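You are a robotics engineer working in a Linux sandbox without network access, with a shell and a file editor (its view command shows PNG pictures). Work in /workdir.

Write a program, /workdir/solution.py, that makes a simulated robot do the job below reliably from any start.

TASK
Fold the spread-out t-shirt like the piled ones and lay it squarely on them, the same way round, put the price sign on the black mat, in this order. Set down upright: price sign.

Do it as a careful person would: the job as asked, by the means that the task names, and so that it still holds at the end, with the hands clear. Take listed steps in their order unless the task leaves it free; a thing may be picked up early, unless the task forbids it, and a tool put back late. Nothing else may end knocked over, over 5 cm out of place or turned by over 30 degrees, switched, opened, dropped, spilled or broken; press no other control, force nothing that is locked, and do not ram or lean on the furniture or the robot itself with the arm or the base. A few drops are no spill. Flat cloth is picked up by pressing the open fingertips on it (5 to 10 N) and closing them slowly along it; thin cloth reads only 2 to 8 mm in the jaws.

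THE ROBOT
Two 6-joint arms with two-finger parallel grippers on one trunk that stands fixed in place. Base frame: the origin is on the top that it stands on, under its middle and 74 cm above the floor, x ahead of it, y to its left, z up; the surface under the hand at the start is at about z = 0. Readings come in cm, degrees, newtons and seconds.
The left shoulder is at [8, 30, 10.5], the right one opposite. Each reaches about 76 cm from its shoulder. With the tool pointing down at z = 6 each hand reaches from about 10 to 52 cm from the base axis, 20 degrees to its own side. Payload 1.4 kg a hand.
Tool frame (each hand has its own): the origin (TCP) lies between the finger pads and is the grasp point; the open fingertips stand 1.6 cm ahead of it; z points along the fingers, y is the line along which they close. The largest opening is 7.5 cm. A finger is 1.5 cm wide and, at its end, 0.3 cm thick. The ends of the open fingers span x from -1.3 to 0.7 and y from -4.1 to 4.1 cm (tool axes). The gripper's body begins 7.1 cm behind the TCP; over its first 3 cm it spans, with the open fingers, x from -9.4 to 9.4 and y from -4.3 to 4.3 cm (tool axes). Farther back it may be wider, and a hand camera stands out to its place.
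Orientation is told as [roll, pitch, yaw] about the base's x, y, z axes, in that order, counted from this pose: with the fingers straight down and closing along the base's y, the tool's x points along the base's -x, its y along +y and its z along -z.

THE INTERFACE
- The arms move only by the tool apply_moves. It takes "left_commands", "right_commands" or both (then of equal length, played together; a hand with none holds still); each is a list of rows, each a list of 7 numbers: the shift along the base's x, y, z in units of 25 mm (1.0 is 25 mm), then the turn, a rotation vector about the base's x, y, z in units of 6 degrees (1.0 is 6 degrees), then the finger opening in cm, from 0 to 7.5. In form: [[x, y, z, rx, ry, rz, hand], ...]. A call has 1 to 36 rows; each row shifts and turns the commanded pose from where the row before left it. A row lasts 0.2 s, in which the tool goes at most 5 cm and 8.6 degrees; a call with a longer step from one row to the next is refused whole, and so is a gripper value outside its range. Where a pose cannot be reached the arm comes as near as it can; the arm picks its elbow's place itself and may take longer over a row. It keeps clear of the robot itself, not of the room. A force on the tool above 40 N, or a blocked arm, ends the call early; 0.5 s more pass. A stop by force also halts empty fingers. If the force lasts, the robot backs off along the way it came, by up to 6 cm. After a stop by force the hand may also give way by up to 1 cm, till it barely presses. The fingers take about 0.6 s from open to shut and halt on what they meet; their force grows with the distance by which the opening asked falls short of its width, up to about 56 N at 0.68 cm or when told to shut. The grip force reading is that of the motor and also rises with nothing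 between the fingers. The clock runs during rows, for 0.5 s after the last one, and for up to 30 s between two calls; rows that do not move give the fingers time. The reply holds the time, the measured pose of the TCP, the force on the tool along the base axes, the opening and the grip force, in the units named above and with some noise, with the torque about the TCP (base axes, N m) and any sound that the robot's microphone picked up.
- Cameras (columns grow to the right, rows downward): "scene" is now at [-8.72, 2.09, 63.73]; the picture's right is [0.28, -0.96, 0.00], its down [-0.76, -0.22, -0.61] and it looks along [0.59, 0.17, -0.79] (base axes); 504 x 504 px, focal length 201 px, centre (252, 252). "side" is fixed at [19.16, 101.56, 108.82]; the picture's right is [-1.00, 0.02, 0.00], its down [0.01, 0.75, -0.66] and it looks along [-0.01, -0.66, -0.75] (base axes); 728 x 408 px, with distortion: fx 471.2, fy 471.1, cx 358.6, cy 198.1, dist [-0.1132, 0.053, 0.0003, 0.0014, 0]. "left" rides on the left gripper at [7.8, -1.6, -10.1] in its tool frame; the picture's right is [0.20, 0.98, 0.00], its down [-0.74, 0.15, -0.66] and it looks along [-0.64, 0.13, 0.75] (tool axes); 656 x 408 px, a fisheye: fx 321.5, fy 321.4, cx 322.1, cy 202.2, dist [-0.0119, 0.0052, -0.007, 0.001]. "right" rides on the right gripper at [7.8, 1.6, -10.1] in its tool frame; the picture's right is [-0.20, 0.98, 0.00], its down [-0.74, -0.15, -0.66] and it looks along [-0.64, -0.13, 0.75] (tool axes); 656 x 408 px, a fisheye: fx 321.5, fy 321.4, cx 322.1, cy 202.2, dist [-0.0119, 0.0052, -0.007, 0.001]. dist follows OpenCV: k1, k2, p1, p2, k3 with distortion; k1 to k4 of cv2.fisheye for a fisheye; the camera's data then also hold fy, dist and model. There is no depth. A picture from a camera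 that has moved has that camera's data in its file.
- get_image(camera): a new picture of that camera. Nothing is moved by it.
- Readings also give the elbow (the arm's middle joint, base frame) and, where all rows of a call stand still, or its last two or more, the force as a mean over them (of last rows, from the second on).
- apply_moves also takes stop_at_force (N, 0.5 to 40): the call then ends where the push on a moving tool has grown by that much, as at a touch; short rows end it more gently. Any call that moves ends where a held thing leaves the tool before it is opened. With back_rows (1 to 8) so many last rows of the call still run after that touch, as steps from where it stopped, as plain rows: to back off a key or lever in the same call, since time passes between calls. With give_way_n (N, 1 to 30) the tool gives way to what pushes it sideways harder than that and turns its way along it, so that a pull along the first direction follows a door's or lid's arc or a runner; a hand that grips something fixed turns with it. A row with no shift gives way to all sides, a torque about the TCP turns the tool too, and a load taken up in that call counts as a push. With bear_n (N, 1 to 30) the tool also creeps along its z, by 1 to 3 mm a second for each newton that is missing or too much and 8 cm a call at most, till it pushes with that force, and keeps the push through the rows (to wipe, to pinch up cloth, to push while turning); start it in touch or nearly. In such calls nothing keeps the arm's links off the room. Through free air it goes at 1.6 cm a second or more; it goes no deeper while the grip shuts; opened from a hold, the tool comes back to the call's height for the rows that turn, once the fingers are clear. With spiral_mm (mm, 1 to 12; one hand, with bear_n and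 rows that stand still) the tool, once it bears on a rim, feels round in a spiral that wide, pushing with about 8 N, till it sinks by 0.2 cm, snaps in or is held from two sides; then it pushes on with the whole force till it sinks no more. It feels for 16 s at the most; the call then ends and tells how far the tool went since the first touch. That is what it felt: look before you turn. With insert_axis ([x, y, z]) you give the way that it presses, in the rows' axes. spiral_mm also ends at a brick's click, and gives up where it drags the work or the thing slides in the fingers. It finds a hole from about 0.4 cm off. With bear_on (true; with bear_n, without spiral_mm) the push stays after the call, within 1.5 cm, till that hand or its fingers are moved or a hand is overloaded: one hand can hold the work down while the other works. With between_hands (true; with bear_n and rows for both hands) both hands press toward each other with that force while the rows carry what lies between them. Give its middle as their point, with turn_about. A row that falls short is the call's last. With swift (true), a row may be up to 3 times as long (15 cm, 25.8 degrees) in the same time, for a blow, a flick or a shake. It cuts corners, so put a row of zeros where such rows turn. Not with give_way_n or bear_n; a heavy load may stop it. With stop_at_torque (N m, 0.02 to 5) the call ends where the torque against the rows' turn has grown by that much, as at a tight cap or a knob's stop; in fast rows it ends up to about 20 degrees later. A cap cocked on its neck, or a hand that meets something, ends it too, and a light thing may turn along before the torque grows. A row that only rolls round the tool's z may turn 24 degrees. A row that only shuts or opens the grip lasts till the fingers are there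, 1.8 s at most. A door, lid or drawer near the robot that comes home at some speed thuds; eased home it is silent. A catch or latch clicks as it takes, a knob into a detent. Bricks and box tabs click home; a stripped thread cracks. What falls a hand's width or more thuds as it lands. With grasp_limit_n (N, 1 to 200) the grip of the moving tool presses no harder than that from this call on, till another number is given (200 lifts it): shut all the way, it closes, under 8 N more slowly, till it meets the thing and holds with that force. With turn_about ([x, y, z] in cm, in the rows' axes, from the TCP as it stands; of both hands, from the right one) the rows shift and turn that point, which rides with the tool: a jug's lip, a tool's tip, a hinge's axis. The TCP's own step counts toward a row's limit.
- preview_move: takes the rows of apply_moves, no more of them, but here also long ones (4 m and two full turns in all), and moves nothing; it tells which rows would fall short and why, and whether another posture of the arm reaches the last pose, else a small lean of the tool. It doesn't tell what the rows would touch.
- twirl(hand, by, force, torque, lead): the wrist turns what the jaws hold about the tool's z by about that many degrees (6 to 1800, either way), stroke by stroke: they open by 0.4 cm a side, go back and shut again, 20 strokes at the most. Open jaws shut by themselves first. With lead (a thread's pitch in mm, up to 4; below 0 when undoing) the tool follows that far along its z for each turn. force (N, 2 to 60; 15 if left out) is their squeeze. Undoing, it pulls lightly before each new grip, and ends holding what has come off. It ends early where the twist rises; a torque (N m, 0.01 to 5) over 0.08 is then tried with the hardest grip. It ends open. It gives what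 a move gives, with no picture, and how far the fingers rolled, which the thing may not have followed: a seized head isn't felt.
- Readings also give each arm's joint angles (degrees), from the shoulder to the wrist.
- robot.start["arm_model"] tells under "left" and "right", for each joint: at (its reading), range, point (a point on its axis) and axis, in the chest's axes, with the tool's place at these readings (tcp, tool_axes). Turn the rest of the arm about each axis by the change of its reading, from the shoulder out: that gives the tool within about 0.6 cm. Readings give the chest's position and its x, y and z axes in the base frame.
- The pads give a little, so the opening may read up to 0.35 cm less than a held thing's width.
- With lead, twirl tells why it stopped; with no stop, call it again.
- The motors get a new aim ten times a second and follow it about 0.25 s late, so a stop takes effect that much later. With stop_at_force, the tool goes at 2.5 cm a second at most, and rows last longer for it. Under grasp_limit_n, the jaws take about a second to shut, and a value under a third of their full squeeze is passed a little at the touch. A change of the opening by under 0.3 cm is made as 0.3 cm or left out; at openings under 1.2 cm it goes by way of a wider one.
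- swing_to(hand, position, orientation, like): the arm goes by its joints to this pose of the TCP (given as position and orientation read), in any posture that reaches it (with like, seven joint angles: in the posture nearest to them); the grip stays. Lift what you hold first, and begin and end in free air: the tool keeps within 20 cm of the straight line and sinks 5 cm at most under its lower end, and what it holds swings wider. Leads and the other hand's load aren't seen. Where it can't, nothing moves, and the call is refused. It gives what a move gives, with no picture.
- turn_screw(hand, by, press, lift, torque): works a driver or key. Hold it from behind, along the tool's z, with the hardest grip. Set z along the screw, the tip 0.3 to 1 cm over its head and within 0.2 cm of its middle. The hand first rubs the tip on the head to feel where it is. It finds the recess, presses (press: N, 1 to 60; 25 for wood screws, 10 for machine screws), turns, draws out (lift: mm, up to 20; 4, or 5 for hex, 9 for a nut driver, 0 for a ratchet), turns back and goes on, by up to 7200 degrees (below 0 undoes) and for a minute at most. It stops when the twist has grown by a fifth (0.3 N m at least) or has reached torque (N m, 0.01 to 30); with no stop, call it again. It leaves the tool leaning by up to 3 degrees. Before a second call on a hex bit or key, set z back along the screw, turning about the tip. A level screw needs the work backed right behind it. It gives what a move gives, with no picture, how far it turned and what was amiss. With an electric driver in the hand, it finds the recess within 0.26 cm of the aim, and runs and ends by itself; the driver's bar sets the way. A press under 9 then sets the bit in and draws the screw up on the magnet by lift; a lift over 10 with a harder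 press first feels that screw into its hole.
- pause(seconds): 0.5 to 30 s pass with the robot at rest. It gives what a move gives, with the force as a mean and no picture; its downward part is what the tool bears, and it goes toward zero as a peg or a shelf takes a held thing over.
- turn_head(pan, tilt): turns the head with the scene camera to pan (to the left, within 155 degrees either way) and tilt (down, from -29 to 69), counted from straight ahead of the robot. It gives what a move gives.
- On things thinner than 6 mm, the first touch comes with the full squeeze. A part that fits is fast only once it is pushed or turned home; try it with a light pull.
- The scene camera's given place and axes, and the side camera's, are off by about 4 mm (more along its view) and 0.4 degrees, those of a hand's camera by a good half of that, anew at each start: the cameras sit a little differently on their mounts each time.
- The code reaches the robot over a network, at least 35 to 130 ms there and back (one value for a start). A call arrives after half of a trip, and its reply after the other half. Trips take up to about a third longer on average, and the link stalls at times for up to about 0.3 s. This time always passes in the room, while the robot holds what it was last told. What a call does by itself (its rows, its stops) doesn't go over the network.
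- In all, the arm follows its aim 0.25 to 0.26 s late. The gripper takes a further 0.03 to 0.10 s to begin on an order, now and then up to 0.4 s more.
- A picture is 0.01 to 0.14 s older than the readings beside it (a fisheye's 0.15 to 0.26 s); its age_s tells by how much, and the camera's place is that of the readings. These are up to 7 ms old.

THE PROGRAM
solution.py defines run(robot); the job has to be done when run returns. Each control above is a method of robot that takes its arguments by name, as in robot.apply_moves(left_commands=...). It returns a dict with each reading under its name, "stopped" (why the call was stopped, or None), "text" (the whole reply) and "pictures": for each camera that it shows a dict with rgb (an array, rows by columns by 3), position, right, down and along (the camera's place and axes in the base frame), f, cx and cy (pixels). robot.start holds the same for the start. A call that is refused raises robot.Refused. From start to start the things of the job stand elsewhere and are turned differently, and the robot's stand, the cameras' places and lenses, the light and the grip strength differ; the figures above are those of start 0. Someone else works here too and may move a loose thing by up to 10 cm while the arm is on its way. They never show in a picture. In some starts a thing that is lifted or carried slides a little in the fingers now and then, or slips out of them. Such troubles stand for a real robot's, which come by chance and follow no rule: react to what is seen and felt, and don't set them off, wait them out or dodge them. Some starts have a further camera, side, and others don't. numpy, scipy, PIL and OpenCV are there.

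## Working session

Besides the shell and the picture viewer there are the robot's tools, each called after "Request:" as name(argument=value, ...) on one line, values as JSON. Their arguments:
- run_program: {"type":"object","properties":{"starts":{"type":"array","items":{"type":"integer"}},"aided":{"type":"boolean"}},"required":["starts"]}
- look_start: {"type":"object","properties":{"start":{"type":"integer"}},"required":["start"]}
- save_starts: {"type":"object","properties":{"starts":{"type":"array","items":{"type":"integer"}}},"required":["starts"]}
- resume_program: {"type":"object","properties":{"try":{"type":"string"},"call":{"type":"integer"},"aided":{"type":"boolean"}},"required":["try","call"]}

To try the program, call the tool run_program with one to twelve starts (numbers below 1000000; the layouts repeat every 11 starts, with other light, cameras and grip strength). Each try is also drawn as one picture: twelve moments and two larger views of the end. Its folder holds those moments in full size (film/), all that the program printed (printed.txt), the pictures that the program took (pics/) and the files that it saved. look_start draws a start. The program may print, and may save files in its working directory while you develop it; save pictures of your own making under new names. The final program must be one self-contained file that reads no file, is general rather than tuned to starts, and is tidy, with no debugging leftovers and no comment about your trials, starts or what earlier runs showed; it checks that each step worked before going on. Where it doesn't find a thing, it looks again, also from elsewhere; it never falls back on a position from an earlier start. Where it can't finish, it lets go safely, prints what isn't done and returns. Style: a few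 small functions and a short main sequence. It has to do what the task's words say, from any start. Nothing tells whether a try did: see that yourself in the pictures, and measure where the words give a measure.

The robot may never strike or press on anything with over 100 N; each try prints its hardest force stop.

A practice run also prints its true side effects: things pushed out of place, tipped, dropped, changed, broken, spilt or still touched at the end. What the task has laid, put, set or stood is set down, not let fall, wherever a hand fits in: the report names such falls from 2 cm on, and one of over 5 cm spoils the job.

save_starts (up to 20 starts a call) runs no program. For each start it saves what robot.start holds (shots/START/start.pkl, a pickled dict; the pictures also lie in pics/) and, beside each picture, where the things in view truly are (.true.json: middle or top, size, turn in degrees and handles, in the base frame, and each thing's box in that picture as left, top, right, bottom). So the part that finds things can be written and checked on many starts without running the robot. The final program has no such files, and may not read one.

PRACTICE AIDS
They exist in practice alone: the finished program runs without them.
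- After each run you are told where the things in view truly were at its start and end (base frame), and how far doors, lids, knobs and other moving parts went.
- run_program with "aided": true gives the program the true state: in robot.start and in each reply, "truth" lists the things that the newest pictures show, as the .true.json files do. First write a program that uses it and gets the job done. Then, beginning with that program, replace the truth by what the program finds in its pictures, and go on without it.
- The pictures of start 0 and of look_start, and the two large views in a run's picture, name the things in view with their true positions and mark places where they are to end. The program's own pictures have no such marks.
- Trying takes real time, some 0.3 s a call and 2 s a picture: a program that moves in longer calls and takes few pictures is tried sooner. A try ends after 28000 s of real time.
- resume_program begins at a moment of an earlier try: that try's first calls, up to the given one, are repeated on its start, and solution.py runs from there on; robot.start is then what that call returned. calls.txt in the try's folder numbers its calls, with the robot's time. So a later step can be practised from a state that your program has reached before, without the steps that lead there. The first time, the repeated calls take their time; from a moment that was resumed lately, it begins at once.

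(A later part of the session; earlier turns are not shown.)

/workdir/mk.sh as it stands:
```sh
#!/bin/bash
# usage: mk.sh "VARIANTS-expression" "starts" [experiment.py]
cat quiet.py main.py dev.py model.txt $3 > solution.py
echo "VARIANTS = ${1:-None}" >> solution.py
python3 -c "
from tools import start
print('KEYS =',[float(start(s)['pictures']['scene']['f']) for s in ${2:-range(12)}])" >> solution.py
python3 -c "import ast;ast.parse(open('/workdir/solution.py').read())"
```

```bash
cd /workdir && sed -n 305,382p main.py
```

```text
        return 1 < pile.length / pile.width < 1.5 and (shirt, pile)


def find_sign(cam, guess=None):
    """The sign's top: of the brown rectangles of its size, the one with the sharpest edges; near a guess less will do."""
    def mean(plan, part):
        return plan.take(cells[:, None] + offsets[part], mode='clip').mean(1)
    red, blue, light = plans = np.nan_to_num(tints(cam, SIGN_HEIGHT))
    brown = (light < -.1) & (red + blue > .03) & ((red + blue < .55) | (light < -1.2)) & (red - blue > -.17)
    favour = np.interp(np.linalg.norm(GRID - (guess.centre if guess else 1e3), axis=2), (3, 14), (1.6, 1))
    free = (GRID[..., 0] < 45) & (np.linalg.norm(abs(GRID) - (6, 30, 0), axis=2) > 6)
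    cells = np.flatnonzero(free & ((light > -1.25) | (favour > 1.5)) & (ndimage.uniform_filter(brown * 1., 9) > .6))
    slopes, patch = np.array(np.gradient(plans, axis=(1, 2))), GRID[:41, :41] - GRID[20, 20]
    offsets = np.int32(np.round(patch @ [GRID.shape[1], 1, 0] / CELL))
    best, sign = .6, None
    for angle in range(0, 180, 3):
        u, v = way(angle), way(angle + 90)
        score = favour.take(cells) * mean(brown, (abs(patch @ u) < 3.6) & (abs(patch @ v) < 1.2)) ** 3
        for across, along, half, span in (u, v, 4, 1.6), (v, u, 1.6, 4):
            edges = np.minimum(abs(np.tensordot(across[:2], slopes, 1)).sum(0) / .2, 1)
            for side in half, -half:
                score *= mean(edges, (abs(patch @ across - side) < CELL) & (abs(patch @ along) < span)) ** (span / 4)
        if score.max(initial=0) > best:
            best, sign = score.max(), Box(GRID.reshape(-1, 3)[cells[score.argmax()]], angle)
    P['score'] = best
    return sign


def find_mat(cam):
    red, blue, light = tints(cam, .2)
    for patch in blobs((light < -.5) & (red < .12)):
        centre, size, angle = cv2.minAreaRect(np.float32(GRID[patch][:, :2]))
        if 8.8 < min(size) and max(size) < 13 and patch.sum() * CELL ** 2 > .93 * size[0] * size[1]:
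            return Box(centre, angle + 90 * (size[0] < size[1]))


def look(bot, what, find, *args, across=None):
    """Finds a thing with the head camera, if need be with the arms and the head turned elsewhere."""
    pan, tilt = bot.robot.start['head pan, tilt']
    for arm, more in (across, 0), ('left', 8), ('right', -12), (None, -6):
        bot.rest(arm)
        bot.robot.turn_head(pan=pan + more, tilt=tilt)
        found = find(bot.snap('scene'), *args)
        if found:
            return found
    raise Trouble(f'{what} is not to be seen')


# Calibration

def shirt_distances(cam):
    """The spread shirt's middle, and a plan of how far outside the shirt each cell lies."""
    for shirt in cloths(cam, FLAT)[-1:]:
        outside, inside = ndimage.distance_transform_edt(~shirt), ndimage.distance_transform_edt(shirt)
        return GRID[shirt].mean(0), ndimage.gaussian_filter((outside - inside) * CELL, 1.5)


def border_rays(cam):
    """The directions in which a camera sees red cloth border on bare wood."""
    red, blue, light = tints(cam, *FLAT)
    masks = (red > .25) & (blue > .15) & (light > -1.6), (red < .25) & (blue < .1) & (light > -.5)
    cloth, wood = (ndimage.distance_transform_edt(~ndimage.binary_opening(mask, np.ones((3, 3)))) for mask in masks)
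    rays = GRID[(cloth + wood < 5) & (abs(cloth - wood) < 1.1)] + UP * FLAT - cam['position']
    return rays / np.linalg.norm(rays, axis=1, keepdims=True)


def fit_faults(arm, start, shots, distances):
    """Gives the arm the joint errors with which its camera's rays meet the shirt's outline."""
    def misses(guess):
        arm.faults, arm.shift = guess[:5], guess[5:8] + start[0] - arm.bend(*start, guess[:5])[0]
        found = []
        for read, cam, rays in shots:
            true = arm.true(*read)
            eye, rays = ridden(cam, read, true)['position'], (true[1] * read[1].inv()).apply(rays)
            lengths = (FLAT - eye[2]) / np.minimum(rays[:, 2], -.02)
            cells = (eye + rays * lengths[:, None] - GRID[0, 0]).T[:2] / CELL
            gaps = ndimage.map_coordinates(distances, cells, order=1, mode='nearest') - guess[8]
            found.append(gaps * 20 / lengths * abs(rays[:, 2]))
```

```bash
cd /workdir && cat seq.py chk.py tools.py
```

```text
"""seq.py RUN starts first last z scale [x0 x1 y0 y1]: ortho of each scene picture in which cloth was looked for"""
import sys,glob,re
from tools import *
run=sys.argv[1]; starts=eval(sys.argv[2]); sel=eval(sys.argv[3]); z=float(sys.argv[4]); S=float(sys.argv[5]); box=eval(sys.argv[6]) if len(sys.argv)>6 else (2,62,-18,42)
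def looks(d):
    ps=[p for p in sorted(glob.glob(f'{d}/pics/*scene.png')) if not p.split('/')[-1].startswith('000')]
    out=[];k=-1;who=''
    for l in open(d+'/log.txt'):
        if 'rest<' in l: who=l.split()[2].split('<')[-1] if False else who
        if l.startswith('#') and 'pic scene' in l: k+=1
        elif l.startswith('#') and 'rest' not in l and 'pic' not in l and 'turn_head' not in l: who=l.split()[2].split('<')[-1]
        if 'SEEN the' in l and 'sign' not in l: out.append((ps[k],who))
    return out
if __name__=='__main__':
    rows=[]
    for s in starts:
        L=looks(f'runs/{run}_start{s}')
        L=[l for l in L if l[1] in sel] if isinstance(sel[0],str) else [L[i] for i in sel if -len(L)<=i<len(L)]
        row=[]
        for p,who in L:
            im=ortho(loadpic(p),z=z,x=box[:2],y=box[2:],s=S,grid=False); cv2.putText(im,f'{s} {who}',(3,14),0,.45,(0,255,255),1); row.append(im)
        rows.append(row)
    if len(sys.argv)>7:
        n=int(sys.argv[7]); al=sum(rows,[]); rows=[al[i:i+n] for i in range(0,len(al),n)]
    n=max(map(len,rows)); blank=next(r for r in rows if r)[0]*0
    cv2.imwrite('tmp/z.png',np.vstack([np.hstack(r+[blank]*(n-len(r))) for r in rows if r]))
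import sys, io, contextlib, numpy as np
import fake
src=open('main.py').read()+open('dev.py').read()+open('model.txt').read()
G={'__name__':'sol'}; exec(compile(src,'sol','exec'),G)
G['FAKE']=True; Box=G['Box']
i=int(sys.argv[1]); G['P'].update(eval(sys.argv[2]) if len(sys.argv)>2 else {})
R=fake.Fake(i,True); cam=R.start['pictures']['scene']
G['FAKE_SIGN']=[G['_find_sign'](cam)]
st={'w':32.6,'pile':Box((43.6,52.5),1,22.2,17.5)}
def fake_look(bot,what,find,*a):
    who=sys._getframe(2).f_code.co_name; loc=sys._getframe(2).f_locals
    if find is G['shirt_distances']: return find(cam)
    if 'mat' in what: return Box((21,47),90,11.6,10)
    if 'sign' in what: return G['FAKE_SIGN'][0]
    if find is G['find_shirt_and_pile']: return G['outline'](G['GRID'][G['cloths'](cam,G['FLAT'])[-1]],0,.52),st['pile']
    g=a[0]
    if who=='tuck_side': st['w']-=loc['flap']; return Box(g.spot(0,-loc['side']*loc['flap']/2),g.angle,43.8,st['w'])
    if who=='tuck_hem': return Box(g.spot(.5,0),g.angle,23,18)
    if what=='the shirt': return Box(g.centre,g.angle,43.8,st['w'])
    if who=='return_pile': return st['pile']
    if who=='fetch_pile': return Box(g.spot(1,0),g.angle,20.2,17.5)
    return st['pile']
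G['fake_look']=fake_look
_push=G['push']
def push(bot,s,pile,goal,side,tilt): _push(bot,s,pile,goal,side,tilt); st['pile']=Box(goal.centre,goal.angle,22.2,17.5)
G['push']=push
_cs=G['carry_sign']
_ts=G['take_sign']
def ts(*a):
    R.thick=3.1; return _ts(*a)
G['take_sign']=ts
def cs(bot,s,a,b,goal):
    _cs(bot,s,a,b,goal); R.thick=.3; G['FAKE_SIGN'][0]=Box(bot.aim[s][0],goal.angle,8,3.2)
G['carry_sign']=cs
G['find_mat']=lambda cam: Box((21,47),90,11.6,10)
G['fit_faults']=lambda *a: 1.
G['border_rays']=lambda c: None
buf=io.StringIO()
try:
    with contextlib.redirect_stdout(buf): G['run'](R)
finally:
    L=buf.getvalue().splitlines()
    for k,l in enumerate(L):
        if '!!!' in l: print(l[7:110],'<<',L[k+1][:60])
        elif len(sys.argv)>3 and l.startswith('#') and 'pic' not in l: print(l[:150])
    print(L[-1][:100], 'time %.0f'%R.t)
import numpy as np, cv2, pickle, json
def project(cam, P):
    P=np.asarray(P,float)
    d=P-np.asarray(cam['position'],float)
    x=d@np.asarray(cam['right']); y=d@np.asarray(cam['down']); z=d@np.asarray(cam['along'])
    fy=cam.get('fy',cam['f'])
    if cam.get('model')=='fisheye':
        r=np.hypot(x,y); t=np.arctan2(r,z); k=cam['dist']
        td=t*(1+k[0]*t**2+k[1]*t**4+k[2]*t**6+k[3]*t**8); s=td/np.maximum(r,1e-9)
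        u,v=x*s,y*s; ok=t<1.25
    else:
        ok=z>1; z=np.maximum(z,1); u,v=x/z,y/z
        if 'dist' in cam:
            k1,k2,p1,p2,k3=cam['dist']; r2=u*u+v*v; g=1+k1*r2+k2*r2**2+k3*r2**3
            u,v=u*g+2*p1*u*v+p2*(r2+2*u*u), v*g+p1*(r2+2*v*v)+2*p2*u*v
    return np.stack([np.where(ok,cam['cx']+cam['f']*u,-1e4),np.where(ok,cam['cy']+fy*v,-1e4)],-1)
def ortho(cam,z=0.3,x=(-10,70),y=(-45,75),s=8,grid=True):
    xs=x[1]-(np.arange(int((x[1]-x[0])*s))+.5)/s; ys=y[1]-(np.arange(int((y[1]-y[0])*s))+.5)/s
    X,Y=np.meshgrid(xs,ys,indexing='ij')
    uv=project(cam,np.stack([X,Y,np.full_like(X,z)],-1)).astype(np.float32)-0.5
    im=cv2.remap(cam['rgb'],uv[...,0],uv[...,1],cv2.INTER_CUBIC)[:,:,::-1].copy()
    if grid:
        for gx in range(int(np.ceil(x[0]/10))*10,int(x[1]),10):
            for gy in range(int(np.ceil(y[0]/10))*10,int(y[1]),10):
                p=(int((y[1]-gy)*s),int((x[1]-gx)*s)); cv2.drawMarker(im,p,(255,255,0),cv2.MARKER_CROSS,7)
                if gx==int(np.ceil(x[0]/10))*10: cv2.putText(im,str(gy),(p[0]+3,p[1]-3),0,.4,(255,255,0))
                if gy==int(np.ceil(y[0]/10))*10: cv2.putText(im,str(gx),(p[0]-22,p[1]-3),0,.4,(255,255,0))
    return im
def loadpic(path):
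    cam=json.load(open(path[:-4]+'.json')); cam['rgb']=cv2.imread(path)[:,:,::-1].copy(); return cam
def start(i): return pickle.load(open(f'/workdir/shots/{i}/start.pkl','rb'))
```

```bash
cd /workdir && python3 chk.py 0 && ./mk.sh "[dict(up=0),dict(up=.5),dict(pp=3),dict(up=.3,fb=0)]" "[0,1,2,3,4,5,6,7,8,9,10,11]"
```

```text
 8 rows err 0.0 right 7 | arms 3.6 upper motor 7 | self 6.1 cam mastfoot right 7 | low 5.9 << #66 127s slide<bring |l [45.5  9.1  2. ] k0 t0 F[ 0 -1  0] g
 21 rows err 0.0 right 20 | arms 3.7 elbow motor 1 | self 8.7 cam upper right 18 | low 16.9 << #68 133s rest<look<bring |l [15.  57.6 16. ] k-0 t3 F[ 0 -1 
#144 280s rest |l [15.  57.6 16. ] k0 t3 F[ 0 -1  0] g7.50 |r [ 19.6 -55.6  16. ] k0 t3 F[1 0 0] g7. time 280
```

Request:
run_program(starts=[0,1,2,3,4,5,6,7,8,9,10,11], aided=true)

```text
start 0: the program ran to its end; ended at 360 s after 193 calls; force stops 0; side effects: none; picture: runs/033_start0/film.png
truly, at the start (base frame, cm): red t-shirt middle [34.5, 12.1, 0.2], its own corners (two of the hem, then the upper outer ends) [[59.9, -0.9, 0.2], [54.9, 32.0, 0.2], [19.4, 35.4, 0.3], [26.9, -14.5, 0.3]], the middle of its top edge [14.4, 9.1, 0.2], 100% lying open; price sign middle [16.4, -16.8, 3.0], turned 103.0 degrees; black mat top [21.0, 47.0, 0.2], turned 90.0 degrees; folded red t-shirt middle [44.2, 52.2, 3.1], turned 91.0 degrees; folded red t-shirt middle [43.1, 52.9, 1.0], turned 89.0 degrees
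truly, at the end (base frame, cm): red t-shirt middle [43.9, 53.9, 5.2], its own corners (two of the hem, then the upper outer ends) [[34.7, 48.7, 4.5], [36.6, 60.1, 5.0], [38.6, 50.4, 5.1], [41.0, 57.7, 4.7]], the middle of its top edge [31.6, 54.9, 4.4], 31% lying open; price sign middle [20.8, 47.3, 3.2], turned -90.0 degrees; black mat top [21.0, 47.0, 0.2], turned 90.0 degrees; folded red t-shirt middle [42.8, 53.2, 3.1], turned 87.0 degrees; folded red t-shirt middle [41.5, 52.8, 1.0], turned 89.0 degrees

start 1: the program ran to its end; ended at 389 s after 214 calls; force stops 0; side effects: none; picture: runs/033_start1/film.png
truly, at the start (base frame, cm): red t-shirt middle [29.6, 3.5, 0.2], its own corners (two of the hem, then the upper outer ends) [[55.4, -8.7, 0.2], [49.3, 24.1, 0.2], [13.7, 26.2, 0.2], [22.9, -23.4, 0.3]], the middle of its top edge [9.7, -0.2, 0.2], 100% lying open; price sign middle [5.8, -14.6, 3.0], turned 131.0 degrees; black mat top [21.0, 47.0, 0.2], turned 90.0 degrees; folded red t-shirt middle [44.2, 52.2, 3.1], turned 91.0 degrees; folded red t-shirt middle [43.1, 52.9, 1.0], turned 89.0 degrees
truly, at the end (base frame, cm): red t-shirt middle [43.7, 52.8, 5.2], its own corners (two of the hem, then the upper outer ends) [[33.2, 47.6, 5.1], [35.1, 59.3, 5.1], [39.5, 49.5, 5.0], [41.7, 55.1, 4.6]], the middle of its top edge [32.3, 51.7, 4.4], 30% lying open; price sign middle [21.6, 45.7, 3.2], turned -89.0 degrees; black mat top [21.0, 47.0, 0.2], turned 90.0 degrees; folded red t-shirt middle [41.3, 51.4, 3.1], turned 88.0 degrees; folded red t-shirt middle [39.8, 51.4, 1.0], turned 88.0 degrees

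start 2: the program ran to its end; ended at 398 s after 206 calls; force stops 2, the hardest at 40 N; side effects: none; picture: runs/033_start2/film.png
truly, at the start (base frame, cm): red t-shirt middle [31.8, 7.8, 0.2], its own corners (two of the hem, then the upper outer ends) [[55.8, -7.6, 0.2], [54.0, 25.6, 0.2], [19.0, 32.4, 0.3], [21.6, -18.0, 0.3]], the middle of its top edge [11.5, 6.7, 0.2], 100% lying open; price sign middle [10.7, -14.0, 3.0], turned -60.0 degrees; black mat top [21.0, 47.0, 0.2], turned 90.0 degrees; folded red t-shirt middle [44.2, 52.2, 3.1], turned 91.0 degrees; folded red t-shirt middle [43.1, 52.9, 1.0], turned 89.0 degrees
truly, at the end (base frame, cm): red t-shirt middle [44.5, 53.2, 5.3], its own corners (two of the hem, then the upper outer ends) [[34.6, 48.9, 4.6], [36.5, 58.4, 5.0], [39.0, 50.9, 5.1], [41.5, 58.2, 5.1]], the middle of its top edge [32.9, 53.4, 4.3], 29% lying open; price sign middle [20.8, 47.9, 3.2], turned 90.0 degrees; black mat top [21.0, 47.0, 0.2], turned 90.0 degrees; folded red t-shirt middle [41.6, 52.3, 1.0], turned 89.0 degrees; folded red t-shirt middle [43.4, 52.3, 3.1], turned 89.0 degrees

start 3: the program ran to its end; ended at 378 s after 203 calls; force stops 1, the hardest at 40 N; side effects: none; picture: runs/033_start3/film.png
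truly, at the start (base frame, cm): red t-shirt middle [35.4, 11.7, 0.2], its own corners (two of the hem, then the upper outer ends) [[59.7, -3.3, 0.2], [57.3, 29.9, 0.2], [22.2, 36.0, 0.3], [25.8, -14.3, 0.3]], the middle of its top edge [15.2, 10.2, 0.2], 100% lying open; price sign middle [2.1, -13.1, 3.0], turned -128.0 degrees; black mat top [21.0, 47.0, 0.2], turned 90.0 degrees; folded red t-shirt middle [44.2, 52.2, 3.1], turned 91.0 degrees; folded red t-shirt middle [43.1, 52.9, 1.0], turned 89.0 degrees
truly, at the end (base frame, cm): red t-shirt middle [44.2, 50.1, 5.2], its own corners (two of the hem, then the upper outer ends) [[34.3, 46.2, 4.9], [35.7, 54.1, 5.1], [39.4, 46.6, 5.2], [41.1, 54.9, 5.3]], the middle of its top edge [32.6, 50.5, 4.3], 29% lying open; price sign middle [20.4, 45.3, 3.2], turned 88.0 degrees; black mat top [21.0, 47.0, 0.2], turned 90.0 degrees; folded red t-shirt middle [42.8, 49.1, 3.1], turned 89.0 degrees; folded red t-shirt middle [42.0, 49.1, 1.0], turned 89.0 degrees

start 4: the program ran to its end; ended at 425 s after 196 calls; force stops 0; side effects: none; picture: runs/033_start4/film.png
truly, at the start (base frame, cm): red t-shirt middle [33.3, 11.3, 0.2], its own corners (two of the hem, then the upper outer ends) [[58.1, -2.8, 0.2], [54.6, 30.3, 0.2], [19.2, 35.2, 0.3], [24.5, -15.0, 0.3]], the middle of its top edge [13.1, 9.2, 0.2], 100% lying open; price sign middle [7.7, -9.5, 3.0], turned -133.0 degrees; black mat top [21.0, 47.0, 0.2], turned 90.0 degrees; folded red t-shirt middle [44.2, 52.2, 3.1], turned 91.0 degrees; folded red t-shirt middle [43.1, 52.9, 1.0], turned 89.0 degrees
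truly, at the end (base frame, cm): red t-shirt middle [42.0, 57.1, 5.2], its own corners (two of the hem, then the upper outer ends) [[34.2, 53.1, 4.8], [34.3, 61.0, 5.1], [36.1, 53.4, 5.2], [38.5, 60.8, 5.1]], the middle of its top edge [29.8, 58.6, 4.3], 30% lying open; price sign middle [9.4, 55.3, 3.0], turned 80.0 degrees; black mat top [21.0, 47.0, 0.2], turned 90.0 degrees; folded red t-shirt middle [39.9, 56.9, 3.1], turned 90.0 degrees; folded red t-shirt middle [38.9, 54.2, 1.0], turned 87.0 degrees

start 5: the program ran to its end; ended at 364 s after 185 calls; force stops 1, the hardest at 40 N; side effects: none; picture: runs/033_start5/film.png
truly, at the start (base frame, cm): red t-shirt middle [31.8, 12.5, 0.2], its own corners (two of the hem, then the upper outer ends) [[55.5, -3.4, 0.2], [54.4, 29.8, 0.2], [19.5, 37.3, 0.3], [21.1, -13.1, 0.3]], the middle of its top edge [11.5, 11.8, 0.2], 100% lying open; price sign middle [1.6, -12.9, 3.0], turned -110.0 degrees; black mat top [21.0, 47.0, 0.2], turned 90.0 degrees; folded red t-shirt middle [44.2, 52.2, 3.1], turned 91.0 degrees; folded red t-shirt middle [43.1, 52.9, 1.0], turned 89.0 degrees
truly, at the end (base frame, cm): red t-shirt middle [44.0, 52.5, 5.3], its own corners (two of the hem, then the upper outer ends) [[35.3, 47.3, 5.0], [34.3, 57.3, 5.1], [40.6, 49.9, 5.0], [40.1, 57.2, 5.2]], the middle of its top edge [32.4, 52.5, 4.3], 29% lying open; price sign middle [20.7, 45.9, 3.2], turned 89.0 degrees; black mat top [21.0, 47.0, 0.2], turned 90.0 degrees; folded red t-shirt middle [42.1, 53.0, 3.1], turned 84.0 degrees; folded red t-shirt middle [40.5, 51.9, 1.0], turned 88.0 degrees

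start 6: the program ran to its end; ended at 373 s after 261 calls; force stops 1, the hardest at 40 N; side effects: none; picture: runs/033_start6/film.png
truly, at the start (base frame, cm): red t-shirt middle [34.2, 5.0, 0.2], its own corners (two of the hem, then the upper outer ends) [[57.8, -11.1, 0.2], [56.9, 22.2, 0.2], [22.1, 29.9, 0.3], [23.4, -20.5, 0.3]], the middle of its top edge [13.9, 4.5, 0.2], 100% lying open; price sign middle [1.7, -17.4, 3.0], turned -119.0 degrees; black mat top [21.0, 47.0, 0.2], turned 90.0 degrees; folded red t-shirt middle [44.2, 52.2, 3.1], turned 91.0 degrees; folded red t-shirt middle [43.1, 52.9, 1.0], turned 89.0 degrees
truly, at the end (base frame, cm): red t-shirt middle [43.6, 54.9, 5.1], its own corners (two of the hem, then the upper outer ends) [[35.1, 46.4, 5.1], [35.6, 59.8, 5.1], [37.0, 52.0, 5.0], [41.7, 56.1, 5.4]], the middle of its top edge [31.6, 53.7, 4.3], 32% lying open; price sign middle [21.3, 47.1, 3.2], turned 89.0 degrees; black mat top [21.0, 47.0, 0.2], turned 90.0 degrees; folded red t-shirt middle [41.2, 54.8, 3.1], turned 88.0 degrees; folded red t-shirt middle [40.2, 53.6, 1.0], turned 89.0 degrees

start 7: the program ran to its end; ended at 163 s after 85 calls; force stops 0; side effects: none; picture: runs/033_start7/film.png
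truly, at the start (base frame, cm): red t-shirt middle [30.3, 8.9, 0.2], its own corners (two of the hem, then the upper outer ends) [[53.7, -7.5, 0.2], [53.3, 25.8, 0.2], [18.9, 33.9, 0.2], [19.1, -16.4, 0.3]], the middle of its top edge [10.1, 8.7, 0.2], 100% lying open; price sign middle [2.7, -16.4, 3.0], turned 53.0 degrees; black mat top [21.0, 47.0, 0.2], turned 90.0 degrees; folded red t-shirt middle [44.2, 52.2, 3.1], turned 91.0 degrees; folded red t-shirt middle [43.1, 52.9, 1.0], turned 89.0 degrees
truly, at the end (base frame, cm): red t-shirt middle [28.5, 10.3, 0.7], its own corners (two of the hem, then the upper outer ends) [[52.1, 2.5, 0.2], [50.6, 13.3, 0.2], [15.6, 8.6, 0.5], [19.5, 12.9, 0.1]], the middle of its top edge [9.0, 9.8, 0.2], 54% lying open; price sign middle [2.7, -16.4, 3.0], turned 53.0 degrees; black mat top [21.0, 47.0, 0.2], turned 90.0 degrees; house wine bottle middle [-17.0, 15.0, 29.0], turned 180.0 degrees; house wine bottle middle [-27.0, 17.0, 29.0], turned 180.0 degrees

start 8: the program ran to its end; ended at 379 s after 187 calls; force stops 0; side effects: none; picture: runs/033_start8/film.png
truly, at the start (base frame, cm): red t-shirt middle [31.0, 8.1, 0.2], its own corners (two of the hem, then the upper outer ends) [[56.4, -4.9, 0.2], [51.4, 28.0, 0.2], [15.9, 31.4, 0.3], [23.4, -18.5, 0.3]], the middle of its top edge [10.9, 5.1, 0.2], 100% lying open; price sign middle [10.0, -11.1, 3.0], turned 103.0 degrees; black mat top [21.0, 47.0, 0.2], turned 90.0 degrees; folded red t-shirt middle [44.2, 52.2, 3.1], turned 91.0 degrees; folded red t-shirt middle [43.1, 52.9, 1.0], turned 89.0 degrees
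truly, at the end (base frame, cm): red t-shirt middle [44.7, 53.3, 5.3], its own corners (two of the hem, then the upper outer ends) [[35.6, 49.2, 4.8], [37.2, 59.0, 5.1], [40.7, 48.1, 5.4], [40.4, 57.8, 5.4]], the middle of its top edge [32.8, 53.9, 4.3], 28% lying open; price sign middle [10.4, 54.9, 3.0], turned -99.0 degrees; black mat top [21.0, 47.0, 0.2], turned 90.0 degrees; folded red t-shirt middle [43.0, 52.7, 3.1], turned 88.0 degrees; folded red t-shirt middle [41.8, 51.6, 1.0], turned 89.0 degrees

start 9: the program ran to its end; ended at 382 s after 218 calls; force stops 0; side effects: none; picture: runs/033_start9/film.png
truly, at the start (base frame, cm): red t-shirt middle [35.3, 10.4, 0.2], its own corners (two of the hem, then the upper outer ends) [[58.7, -5.9, 0.2], [58.1, 27.4, 0.2], [23.4, 35.4, 0.3], [24.3, -15.0, 0.3]], the middle of its top edge [15.0, 10.0, 0.2], 100% lying open; price sign middle [4.0, -15.4, 3.0], turned -16.0 degrees; black mat top [21.0, 47.0, 0.2], turned 90.0 degrees; folded red t-shirt middle [44.2, 52.2, 3.1], turned 91.0 degrees; folded red t-shirt middle [43.1, 52.9, 1.0], turned 89.0 degrees
truly, at the end (base frame, cm): red t-shirt middle [44.9, 53.2, 5.3], its own corners (two of the hem, then the upper outer ends) [[36.5, 48.9, 5.1], [36.7, 56.9, 5.5], [39.9, 49.7, 5.2], [39.6, 56.3, 5.0]], the middle of its top edge [33.3, 53.7, 4.3], 30% lying open; price sign middle [20.3, 46.3, 3.2], turned 90.0 degrees; black mat top [21.0, 47.0, 0.2], turned 90.0 degrees; folded red t-shirt middle [43.2, 52.9, 3.1], turned 88.0 degrees; folded red t-shirt middle [41.9, 51.8, 1.0], turned 90.0 degrees

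start 10: the program ran to its end; ended at 354 s after 193 calls; force stops 0; side effects: none; picture: runs/033_start10/film.png
truly, at the start (base frame, cm): red t-shirt middle [34.0, 10.3, 0.2], its own corners (two of the hem, then the upper outer ends) [[58.8, -3.8, 0.2], [55.3, 29.3, 0.2], [19.9, 34.2, 0.3], [25.2, -16.0, 0.3]], the middle of its top edge [13.8, 8.2, 0.2], 100% lying open; price sign middle [0.3, -15.2, 3.0], turned 38.0 degrees; black mat top [21.0, 47.0, 0.2], turned 90.0 degrees; folded red t-shirt middle [44.2, 52.2, 3.1], turned 91.0 degrees; folded red t-shirt middle [43.1, 52.9, 1.0], turned 89.0 degrees
truly, at the end (base frame, cm): red t-shirt middle [44.4, 53.8, 5.1], its own corners (two of the hem, then the upper outer ends) [[36.6, 47.0, 5.0], [37.0, 58.8, 5.1], [39.5, 49.5, 5.1], [40.3, 57.6, 4.9]], the middle of its top edge [32.0, 54.4, 4.3], 32% lying open; price sign middle [20.6, 46.4, 3.2], turned -90.0 degrees; black mat top [21.0, 47.0, 0.2], turned 90.0 degrees; folded red t-shirt middle [41.6, 53.6, 3.1], turned 87.0 degrees; folded red t-shirt middle [40.4, 52.7, 1.0], turned 89.0 degrees

start 11: the program ran to its end; ended at 389 s after 205 calls; force stops 0; side effects: none; picture: runs/033_start11/film.png
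truly, at the start (base frame, cm): red t-shirt middle [34.5, 12.1, 0.2], its own corners (two of the hem, then the upper outer ends) [[59.9, -0.9, 0.2], [54.9, 32.0, 0.2], [19.4, 35.4, 0.3], [26.9, -14.5, 0.3]], the middle of its top edge [14.4, 9.1, 0.2], 100% lying open; price sign middle [16.4, -16.8, 3.0], turned 103.0 degrees; black mat top [21.0, 47.0, 0.2], turned 90.0 degrees; folded red t-shirt middle [44.2, 52.2, 3.1], turned 91.0 degrees; folded red t-shirt middle [43.1, 52.9, 1.0], turned 89.0 degrees
truly, at the end (base frame, cm): red t-shirt middle [43.9, 51.4, 5.3], its own corners (two of the hem, then the upper outer ends) [[36.8, 46.8, 4.9], [35.5, 55.0, 5.0], [39.2, 49.5, 5.0], [40.0, 53.7, 4.8]], the middle of its top edge [31.6, 51.0, 4.3], 31% lying open; price sign middle [21.0, 47.2, 3.2], turned -90.0 degrees; black mat top [21.0, 47.0, 0.2], turned 90.0 degrees; folded red t-shirt middle [42.6, 51.7, 3.1], turned 88.0 degrees; folded red t-shirt middle [41.2, 50.4, 1.0], turned 90.0 degrees
```

```bash
cd /workdir; for s in 0 1 2 3 4 5 6 7 8 9 10 11; do echo "== $s"; grep -E "SEEN the (shirt|pile)|STOP|Stopped|CAL" runs/033_start$s/log.txt | cut -c1-210; done
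```

```text
== 0
  SEEN the shirt (array([35.6, 12.3,  0. ]), array([[47.5, 47.4, 47.2, ..., 45.5, 45.7, 45.8],        [47.4, 47.3, 47
  CAL left [ 0.7  1.4 -0.8 -0.1  0.3] [ 0.1  0.6 -0.2] 0.9029779058597502
  CAL right [ 0.3 -2.1  1.6  0.2  0.1] [ 1.2 -1.1  0.5] 0.9936180657830143
  SEEN the shirt or the pile (<[36.  12.4] a=8.5 43.9x32.6>, <[44.2 52.7] a=1.9 22.2x17.4>)
  SEEN the shirt <[31.8  8.6] a=62.2 43.4x32.4>
  SEEN the shirt <[31.   8.5] a=62.1 43.4x25.6>
  SEEN the shirt <[32.8  7.6] a=63.1 42.9x18.4>
  SEEN the shirt <[29.4 10.4] a=-3.5 43.2x18.0>
  SEEN the shirt <[21.2 11.2] a=-0.8 23.8x18.6>
  SEEN the pile <[44.3 52.7] a=2.4 22.0x17.5>
  SEEN the pile <[46.9 10.9] a=1.7 20.2x17.3>
  SEEN the pile <[46.8 10.7] a=0.9 24.1x19.0>
  SEEN the pile <[47.8 25.4] a=-0.7 23.8x19.8>
  SEEN the pile <[43.5 54.4] a=-1.6 23.4x20.2>
== 1
  SEEN the shirt (array([29.2,  4.1,  0. ]), array([[37.9, 37.8, 37.7, ..., 49.4, 49.6, 49.7],        [37.8, 37.7, 37
  CAL left [-1.   0.8 -0.4  0.  -0.2] [-1.   1.2  0.8] 0.8866745984533017
  CAL right [-0.5  0.4  1.6  0.3  0.7] [-0.2  0.1  0.1] 0.9744847890088322
  SEEN the shirt or the pile (<[29.6  4.2] a=10.3 43.3x32.3>, <[42.7 52.4] a=1.5 22.2x17.5>)
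  SEEN the shirt <[31.4  7.7] a=62.1 43.1x32.0>
  SEEN the shirt <[30.8  7.5] a=61.9 43.1x26.0>
  SEEN the shirt <[32.3  6.2] a=61.0 42.5x18.7>
  SEEN the shirt <[29.8 10. ] a=-2.4 42.5x18.2>
  SEEN the shirt <[21.7 10.2] a=-8.6 23.4x19.3>
  SEEN the pile <[42.7 52.4] a=1.5 22.2x17.5>
  SEEN the pile <[47.7  5.9] a=-4.9 21.8x17.3>
  SEEN the pile <[48.3  5.7] a=-4.4 25.0x18.8>
  SEEN the pile <[48.5 21.7] a=-4.2 25.7x19.7>
  SEEN the pile <[40.5 52.2] a=-1.7 23.7x20.0>
#187 332s carry_sign<move_sign |l [  7.9 -12.3   3.5] k2 t34 F[-1 -6 -1] g3.15 STOP None time_s: 332.3 left_position: [8.69, -12.62, 4.05] left_orientation: [3.5, -33.9, -49.4] left_wrist_force: [-1.0, -6.1, -0
#189 334s touch<carry_sign<move_sign |l [  7.8 -12.4   3.5] k1 t34 F[-2 -7 -2] g3.15 STOP None time_s: 333.8 left_position: [8.61, -12.72, 4.01] left_orientation: [3.2, -33.9, -49.6] left_wrist_force: [-1.6, -6
#203 360s take_sign<move_sign |l [  7.8 -12.5   2.5] k-3 t22 F[-2  0  2] g7.50 STOP None time_s: 360.2 left_position: [8.87, -12.99, 3.15] left_orientation: [-1.5, -22.0, -48.0] left_wrist_force: [-1.5, 0.2, 2.
== 2
  SEEN the shirt (array([31.9,  7. ,  0. ]), array([[40.2, 40.1, 40. , ..., 48.2, 48.4, 48.5],        [40.1, 40. , 39
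  CAL left [ 3.4 -1.9 -0.2  0.6 -1.4] [-0.1 -0.8  0.5] 0.8909907021481244
  CAL right [-0.1 -0.4 -0.7  0.1  0.2] [-0.5 -1.2  0.6] 0.98761835396941
  SEEN the shirt or the pile (<[32.4  7. ] a=2.7 43.3x32.1>, <[43.4 51.1] a=1.8 21.6x17.1>)
  SEEN the shirt <[31.8  8.4] a=59.8 42.9x32.0>
  SEEN the shirt <[30.8  8.6] a=60.3 42.9x24.7>
  SEEN the shirt <[32.7  7.3] a=61.4 42.6x17.9>
  SEEN the shirt <[29.1 10.3] a=-1.2 42.5x17.4>
  SEEN the shirt <[20.8 10.8] a=-1.6 22.7x18.3>
  SEEN the pile <[43.3 51.1] a=1.4 21.8x17.1>
  SEEN the pile <[46.3 10.3] a=0.8 20.9x17.0>
  SEEN the pile <[46.8 10.2] a=-0.0 24.0x18.4>
#148 294s push<return_pile |r [46.4  9.1  1.4] k-5 t30 F[2 4 1] g7.49 STOP stopped in row 4 (right hand): the force on the tool passed its limit at 40 N (the readings are from after the stop); the commanded pos
  SEEN the pile <[47.6 19.9] a=-8.2 24.0x19.2>
#157 312s push<return_pile |l [46.   6.1  0.2] k1 t1 F[-3  1  0] g7.46 STOP stopped in row 2 (left hand): the force on the tool passed its limit at 40 N (the readings are from after the stop); the commanded pos
  SEEN the pile <[47.7 19.9] a=-8.1 23.7x19.1>
  SEEN the pile <[40.9 52. ] a=-7.3 19.2x19.3>
== 3
  SEEN the shirt (array([35.2, 11.2,  0. ]), array([[45.9, 45.8, 45.6, ..., 46.9, 47. , 47.1],        [45.8, 45.7, 45
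  CAL left [-2.4 -0.5  1.3  0.  -1.1] [0.3 0.4 0.1] 0.870487650411653
  CAL right [-1.  -0.3  1.   0.3  1.7] [ 1.  -1.   0.1] 0.9402308326463314
  SEEN the shirt or the pile (<[35.6 11.3] a=3.9 43.1x32.1>, <[42.7 51.3] a=2.3 21.8x17.2>)
  SEEN the shirt <[31.3  8.4] a=61.4 42.9x31.9>
  SEEN the shirt <[30.6  8.4] a=62.7 42.8x24.8>
  SEEN the shirt <[32.1  7.3] a=64.2 42.5x17.7>
  SEEN the shirt <[29.6 10.2] a=-0.8 42.3x17.4>
  SEEN the shirt <[21.4 10.3] a=-3.3 23.2x18.2>
  SEEN the pile <[42.7 51.2] a=2.3 21.8x17.2>
  SEEN the pile <[47.3  9.8] a=-0.0 21.0x17.0>
  SEEN the pile <[47.1  9.8] a=-2.4 24.0x18.5>
  SEEN the pile <[47.1 20. ] a=-4.6 23.2x19.0>
#139 260s push<return_pile |l [46.5  5.6  0.4] k1 t1 F[-2  2  0] g7.50 STOP stopped in row 2 (left hand): the force on the tool passed its limit at 40 N (the readings are from after the stop); the commanded pos
  SEEN the pile <[47.1 20. ] a=-3.8 23.4x19.1>
  SEEN the pile <[42.2 49. ] a=-2.3 23.1x19.5>
== 4
  SEEN the shirt (array([34. , 11.3,  0. ]), array([[45.3, 45.2, 45.1, ..., 45.7, 45.8, 45.9],        [45.2, 45.2, 45
  CAL left [-1.7 -0.3 -2.4 -0.2 -0.4] [-0.7  0.3  0.2] 0.8979785217940619
  CAL right [3.  1.8 7.3 0.2 2.8] [ 4.  -1.  -0.4] 0.9994179278230501
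  SEEN the shirt or the pile (<[34.4 11.4] a=6.3 43.6x32.4>, <[43.4 52.1] a=3.2 22.4x17.5>)
  SEEN the shirt <[31.3  8.5] a=60.2 43.1x32.2>
  SEEN the shirt <[30.8  8.4] a=61.1 43.3x25.2>
  SEEN the shirt <[32.5  7.4] a=62.2 42.8x18.0>
  SEEN the shirt <[29.5 10.1] a=-1.7 42.8x17.4>
  SEEN the shirt <[21.7 10.5] a=-1.6 23.8x18.2>
  SEEN the pile <[43.5 52.1] a=3.0 22.1x17.5>
  SEEN the pile <[48.5  9.7] a=1.7 22.3x17.1>
  SEEN the pile <[49.1  9.3] a=-2.6 25.6x18.6>
  SEEN the pile <[47.8 19.4] a=6.2 25.9x23.1>
  SEEN the pile <[39.8 55.1] a=6.6 24.3x21.5>
#177 396s push<return_pile |l [41.1 44.1  0.4] k4 t8 F[  6 -10  12] g7.41 STOP None time_s: 396.4 left_position: [40.8, 43.84, 1.67] left_orientation: [2.1, -8.1, -95.1] left_wrist_force: [6.5, -9.9, 11.6] left
#180 401s rest<look<look |l [34.2 52.9 13.7] k3 t5 F[-4 -2 -1] g7.45 |r [ 19.3 -55.9  14.5] k-0 t1 F[ 1 -2  1] g7.49 STOP None time_s: 401.4 left_position: [34.1, 52.24, 15.04] left_orientation: [0.8, 5.2, -35.
  SEEN the pile <[40.4 49.9] a=17.0 24.3x10.6>
  SEEN the pile <[39.7 55.4] a=8.2 24.5x20.7>
Stopped: the pile is not back in its place. Not done: lay it on the pile, put the sign on the mat.
== 5
  SEEN the shirt (array([32.2, 12.7,  0. ]), array([[44.2, 44.1, 43.9, ..., 43.5, 43.7, 43.8],        [44.1, 44. , 43
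  CAL left [ 0.5 -1.2 -1.3 -0.5 -0.6] [-0.5  0.4  0.4] 0.8539682539682539
  CAL right [2.6 2.1 0.9 0.3 1.8] [ 0.4 -0.9  0.4] 0.9886524822695035
  SEEN the shirt or the pile (<[32.6 12.7] a=2.1 43.9x32.5>, <[43.3 52.7] a=1.6 22.3x17.5>)
  SEEN the shirt <[31.6  8.6] a=62.8 43.6x32.4>
  SEEN the shirt <[30.8  8.8] a=63.8 43.6x25.0>
  SEEN the shirt <[32.6  7.7] a=65.3 42.8x17.7>
  SEEN the shirt <[29.5 10.1] a=-3.3 43.2x17.2>
  SEEN the shirt <[21.3 10.8] a=-7.0 23.1x17.7>
  SEEN the pile <[43.3 52.6] a=1.6 22.3x17.5>
#92 199s push<fetch_pile |l [42.7 66.8  1.3] k-1 t19 F[1 0 2] g7.47 STOP stopped in row 2 (left hand): the force on the tool passed its limit at 40 N (the readings are from after the stop); the commanded pose i
  SEEN the pile <[47.1  8. ] a=-3.9 21.3x17.4>
  SEEN the pile <[47.7  6.7] a=-0.7 25.3x17.9>
  SEEN the pile <[47.7 23.2] a=-1.5 25.3x19.2>
  SEEN the pile <[41.1 52.6] a=-2.2 22.9x19.1>
== 6
  SEEN the shirt (array([35.4,  5.4,  0. ]), array([[40.7, 40.7, 40.5, ..., 51. , 51.2, 51.3],        [40.6, 40.6, 40
  CAL left [ 2.7 -2.2  1.   0.  -0.8] [0.8 0.3 0.1] 0.8791728212703102
  CAL right [0.9 0.8 2.3 0.1 1.1] [ 1.7 -0.2 -0. ] 0.9939189189189189
  SEEN the shirt or the pile (<[35.8  5.3] a=1.4 44.5x32.9>, <[44.5 53.4] a=2.4 23.0x17.8>)
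  SEEN the shirt <[31.7  7.9] a=61.9 44.3x33.0>
  SEEN the shirt <[31.   7.6] a=61.3 44.0x26.8>
  SEEN the shirt <[32.5  6.6] a=62.4 44.0x19.3>
  SEEN the shirt <[29.7 10.5] a=-1.7 44.2x18.7>
  SEEN the shirt <[21.4 10.6] a=-2.0 24.6x19.6>
  SEEN the pile <[44.5 53.4] a=2.4 23.0x17.8>
  SEEN the pile <[48.4 10.5] a=1.5 22.1x17.5>
  SEEN the pile <[49.3  9.7] a=1.5 25.7x19.6>
#129 249s push<return_pile |r [48.5  9.   1.2] k-5 t28 F[0 2 0] g7.50 STOP stopped in row 3 (right hand): the force on the tool passed its limit at 40 N (the readings are from after the stop); the commanded pos
  SEEN the pile <[49.5 20.5] a=-1.4 25.7x21.1>
  SEEN the pile <[42.5 55.6] a=-0.7 24.4x21.3>
#250 344s take_sign<move_sign |l [  3.7 -12.2   3.1] k1 t2 F[0 0 3] g7.49 STOP None time_s: 344.0 left_position: [2.66, -12.76, 4.59] left_orientation: [-0.5, -2.8, -116.9] left_wrist_force: [-0.4, 0.1, 2.9] le
== 7
  SEEN the shirt (array([30.6,  9.4,  0. ]), array([[40.2, 40.1, 40. , ..., 45.5, 45.6, 45.7],        [40.2, 40.1, 39
  CAL left [ 1.6  0.3 -1.2  0.4 -0.2] [-0.6  0.8  0.5] 0.8999696877841771
  CAL right [-0.1  3.2 -4.2  0.   1.4] [-1.8 -0.1  0.7] 0.9407591344448386
  SEEN the shirt or the pile (<[31.   9.4] a=0.7 43.8x32.5>, <[43.3 53. ] a=1.3 22.4x17.8>)
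  SEEN the shirt <[31.8  8.6] a=62.0 43.8x32.4>
  SEEN the shirt <[30.7  8.5] a=61.8 43.6x26.1>
  SEEN the shirt <[32.2  7.3] a=62.2 42.8x18.6>
#72 151s rest<look<look |l [45.   9.6 13.6] k-6 t15 F[ 2 -1  1] g5.98 |r [14.5 11.4 13. ] k-2 t27 F[ 0  0 -2] g6.03 STOP None time_s: 150.7 left_position: [44.85, 9.34, 14.91] left_orientation: [-6.0, -13.3, 1.
  SEEN the shirt <[14. 11.] a=-70.0 20.3x12.3>
#76 154s slide<bring |l [45.   9.7 13.5] k-6 t15 F[0 0 0] g5.98 |r [14.4 11.  12.9] k-2 t26 F[1 1 0] g6.03 STOP stopped in row 2 (left hand): the arm was blocked (arm near the other arm); the commanded pose is 
#78 157s slide<bring |l [41.8  7.6 11.1] k-4 t12 F[-3  2 -4] g5.98 |r [13.2 12.8 11.6] k-2 t26 F[0 6 3] g6.03 STOP stopped in row 4 (right hand): the arm was blocked; the commanded pose is now the measured one 
#80 158s rest<look<look |l [42.1  7.4  9.6] k-4 t12 F[-4  2 -4] g5.98 |r [13.1 12.5  9. ] k-2 t25 F[ 0  1 -1] g6.03 STOP None time_s: 158.3 left_position: [42.08, 7.15, 11.0] left_orientation: [-3.8, -10.4, -7.
  SEEN the shirt <[42.9 57.2] a=27.9 26.5x13.0>
Stopped: a hand has no smooth way to its goal. Not done: fold the shirt, lay it on the pile, put the sign on the mat.
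#84 162s let_go |l [41.9  7.4  9.6] k-4 t12 F[0 0 0] g7.47 |r [13.1 12.5  9. ] k-2 t25 F[0 0 0] g7.50 STOP stopped in row 4 (left hand): the arm was blocked (arm near the other arm); the commanded pose is now t
#85 163s rest |l [41.9  7.5  9.8] k-4 t12 F[ 1 -2  2] g7.47 |r [13.  12.4  9. ] k-2 t25 F[0 0 0] g7.50 STOP stopped in row 2 (left hand): the arm was blocked (arm near the other arm); the commanded pose is now 
== 8
  SEEN the shirt (array([30.6,  8.5,  0. ]), array([[41.4, 41.4, 41.2, ..., 46.1, 46.3, 46.4],        [41.4, 41.3, 41
  CAL left [ 2.   2.3 -1.2  0.4  0.1] [-1.1  0.9  0.1] 0.9069838365355292
  CAL right [-1.6 -0.4  1.2  0.5  0.5] [-0.3 -0.3  0.5] 0.9597087378640776
  SEEN the shirt or the pile (<[31.1  8.6] a=8.4 43.3x32.2>, <[42.8 52.4] a=2.0 21.8x17.3>)
  SEEN the shirt <[32.   8.5] a=60.4 43.0x31.9>
  SEEN the shirt <[31.4  8.3] a=60.9 43.2x24.8>
  SEEN the shirt <[33.   7.2] a=61.4 42.4x17.3>
  SEEN the shirt <[29.4 10.3] a=-1.7 42.1x17.0>
  SEEN the shirt <[21.2 10.6] a=-4.6 23.3x17.3>
  SEEN the pile <[42.9 52.4] a=1.8 21.6x17.3>
  SEEN the pile <[47.2  8. ] a=-1.4 21.6x17.0>
  SEEN the pile <[47.8  7.5] a=-2.4 24.6x17.9>
  SEEN the pile <[48.  25.1] a=-5.6 24.0x19.5>
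  SEEN the pile <[42.6 52.9] a=-0.8 23.6x20.1>
Stopped: the black mat is not to be seen. Not done: put the sign on the mat.
== 9
  SEEN the shirt (array([35.3, 10.7,  0. ]), array([[44.8, 44.7, 44.6, ..., 47.5, 47.6, 47.7],        [44.7, 44.6, 44
  CAL left [ 0.8  0.5  0.2  0.5 -0.8] [-0.1  0.9  0.3] 0.9124916499665998
  CAL right [-0.4  0.7 -0.1 -0.2  1.2] [-0.1 -0.5  0.1] 0.9794917521176995
  SEEN the shirt or the pile (<[35.7 10.7] a=0.7 43.4x32.2>, <[43.2 52.5] a=2.3 22.2x17.5>)
  SEEN the shirt <[31.8  8.4] a=61.2 43.4x32.2>
  SEEN the shirt <[31.   8.2] a=61.6 43.2x25.6>
  SEEN the shirt <[32.5  6.9] a=63.4 42.6x18.2>
  SEEN the shirt <[29.4 10.5] a=-2.1 42.5x17.8>
  SEEN the shirt <[21.4 10.9] a=-3.1 23.2x18.6>
  SEEN the pile <[43.4 52.4] a=1.5 21.9x17.5>
  SEEN the pile <[47.4  9.9] a=-0.0 21.2x17.2>
  SEEN the pile <[47.7  9.2] a=0.7 24.7x18.1>
  SEEN the pile <[47.9 22.9] a=-5.8 24.4x19.3>
  SEEN the pile <[43.  52.7] a=-4.1 23.7x19.5>
== 10
  SEEN the shirt (array([35.2, 10.5,  0. ]), array([[45.4, 45.3, 45.1, ..., 47. , 47.1, 47.2],        [45.3, 45.2, 45
  CAL left [ 1.  -0.3  0.6 -0.3 -0.5] [ 1.1  0.3 -0.1] 0.9024844720496894
  CAL right [-0.7  0.  -2.3 -0.1  1.5] [ 0.3 -0.8  0.2] 0.9525077674212161
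  SEEN the shirt or the pile (<[35.7 10.5] a=6.1 43.7x32.5>, <[44.3 52.3] a=2.4 22.4x17.5>)
  SEEN the shirt <[31.6  8.9] a=61.6 43.0x32.0>
  SEEN the shirt <[30.7  8.6] a=63.4 43.3x25.4>
  SEEN the shirt <[32.1  7.8] a=64.2 42.5x17.9>
  SEEN the shirt <[29.1 10.5] a=-2.7 42.8x17.5>
  SEEN the shirt <[20.9 10.8] a=-4.3 23.0x18.2>
  SEEN the pile <[44.3 52.3] a=2.4 22.4x17.5>
  SEEN the pile <[46.4  8.6] a=-0.7 20.7x17.3>
#115 207s pinch<pinch_across<stack |l [30.7 16.7  1.5] k-0 t33 F[0 2 2] g1.44 |r [29.5  3.8  1.6] k0 t20 F[-1  0  2] g1.39 STOP stopped in row 11 (right hand): the held thing left the tool; the commanded pose i
  SEEN the pile <[47.2  8.1] a=0.7 25.2x19.3>
  SEEN the pile <[48.3 24.5] a=-1.4 24.8x19.9>
  SEEN the pile <[42.7 53.6] a=-0.0 24.1x20.2>
== 11
  SEEN the shirt (array([35.4, 12.4,  0. ]), array([[47.5, 47.4, 47.2, ..., 45.2, 45.4, 45.5],        [47.4, 47.3, 47
  CAL left [ 1.1  1.2 -1.4  0.7  0.9] [-0.7  0.1  0.4] 0.8831604636973764
  CAL right [ 0.1 -2.   1.7  0.2  0.3] [ 1.  -0.8  0.4] 0.9922656960873522
  SEEN the shirt or the pile (<[35.9 12.5] a=9.1 44.1x32.7>, <[43.8 53. ] a=3.2 22.6x17.8>)
  SEEN the shirt <[32.   8.2] a=60.9 43.7x32.5>
  SEEN the shirt <[31.8  8.2] a=60.3 43.4x25.7>
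  SEEN the shirt <[33.6  6.8] a=61.4 43.1x18.1>
  SEEN the shirt <[29.9 10.3] a=-1.6 43.1x17.9>
  SEEN the shirt <[21.7 11.1] a=-3.0 23.5x18.4>
  SEEN the pile <[43.8 53. ] a=3.1 22.6x17.8>
  SEEN the pile <[47.6 11.4] a=0.7 20.8x17.3>
  SEEN the pile <[47.6 10.4] a=2.9 20.9x17.4>
  SEEN the pile <[47.6  9.4] a=5.9 25.4x17.9>
  SEEN the pile <[47.4 21.2] a=2.6 25.4x19.1>
  SEEN the pile <[43.2 51.7] a=0.7 24.9x19.5>
```

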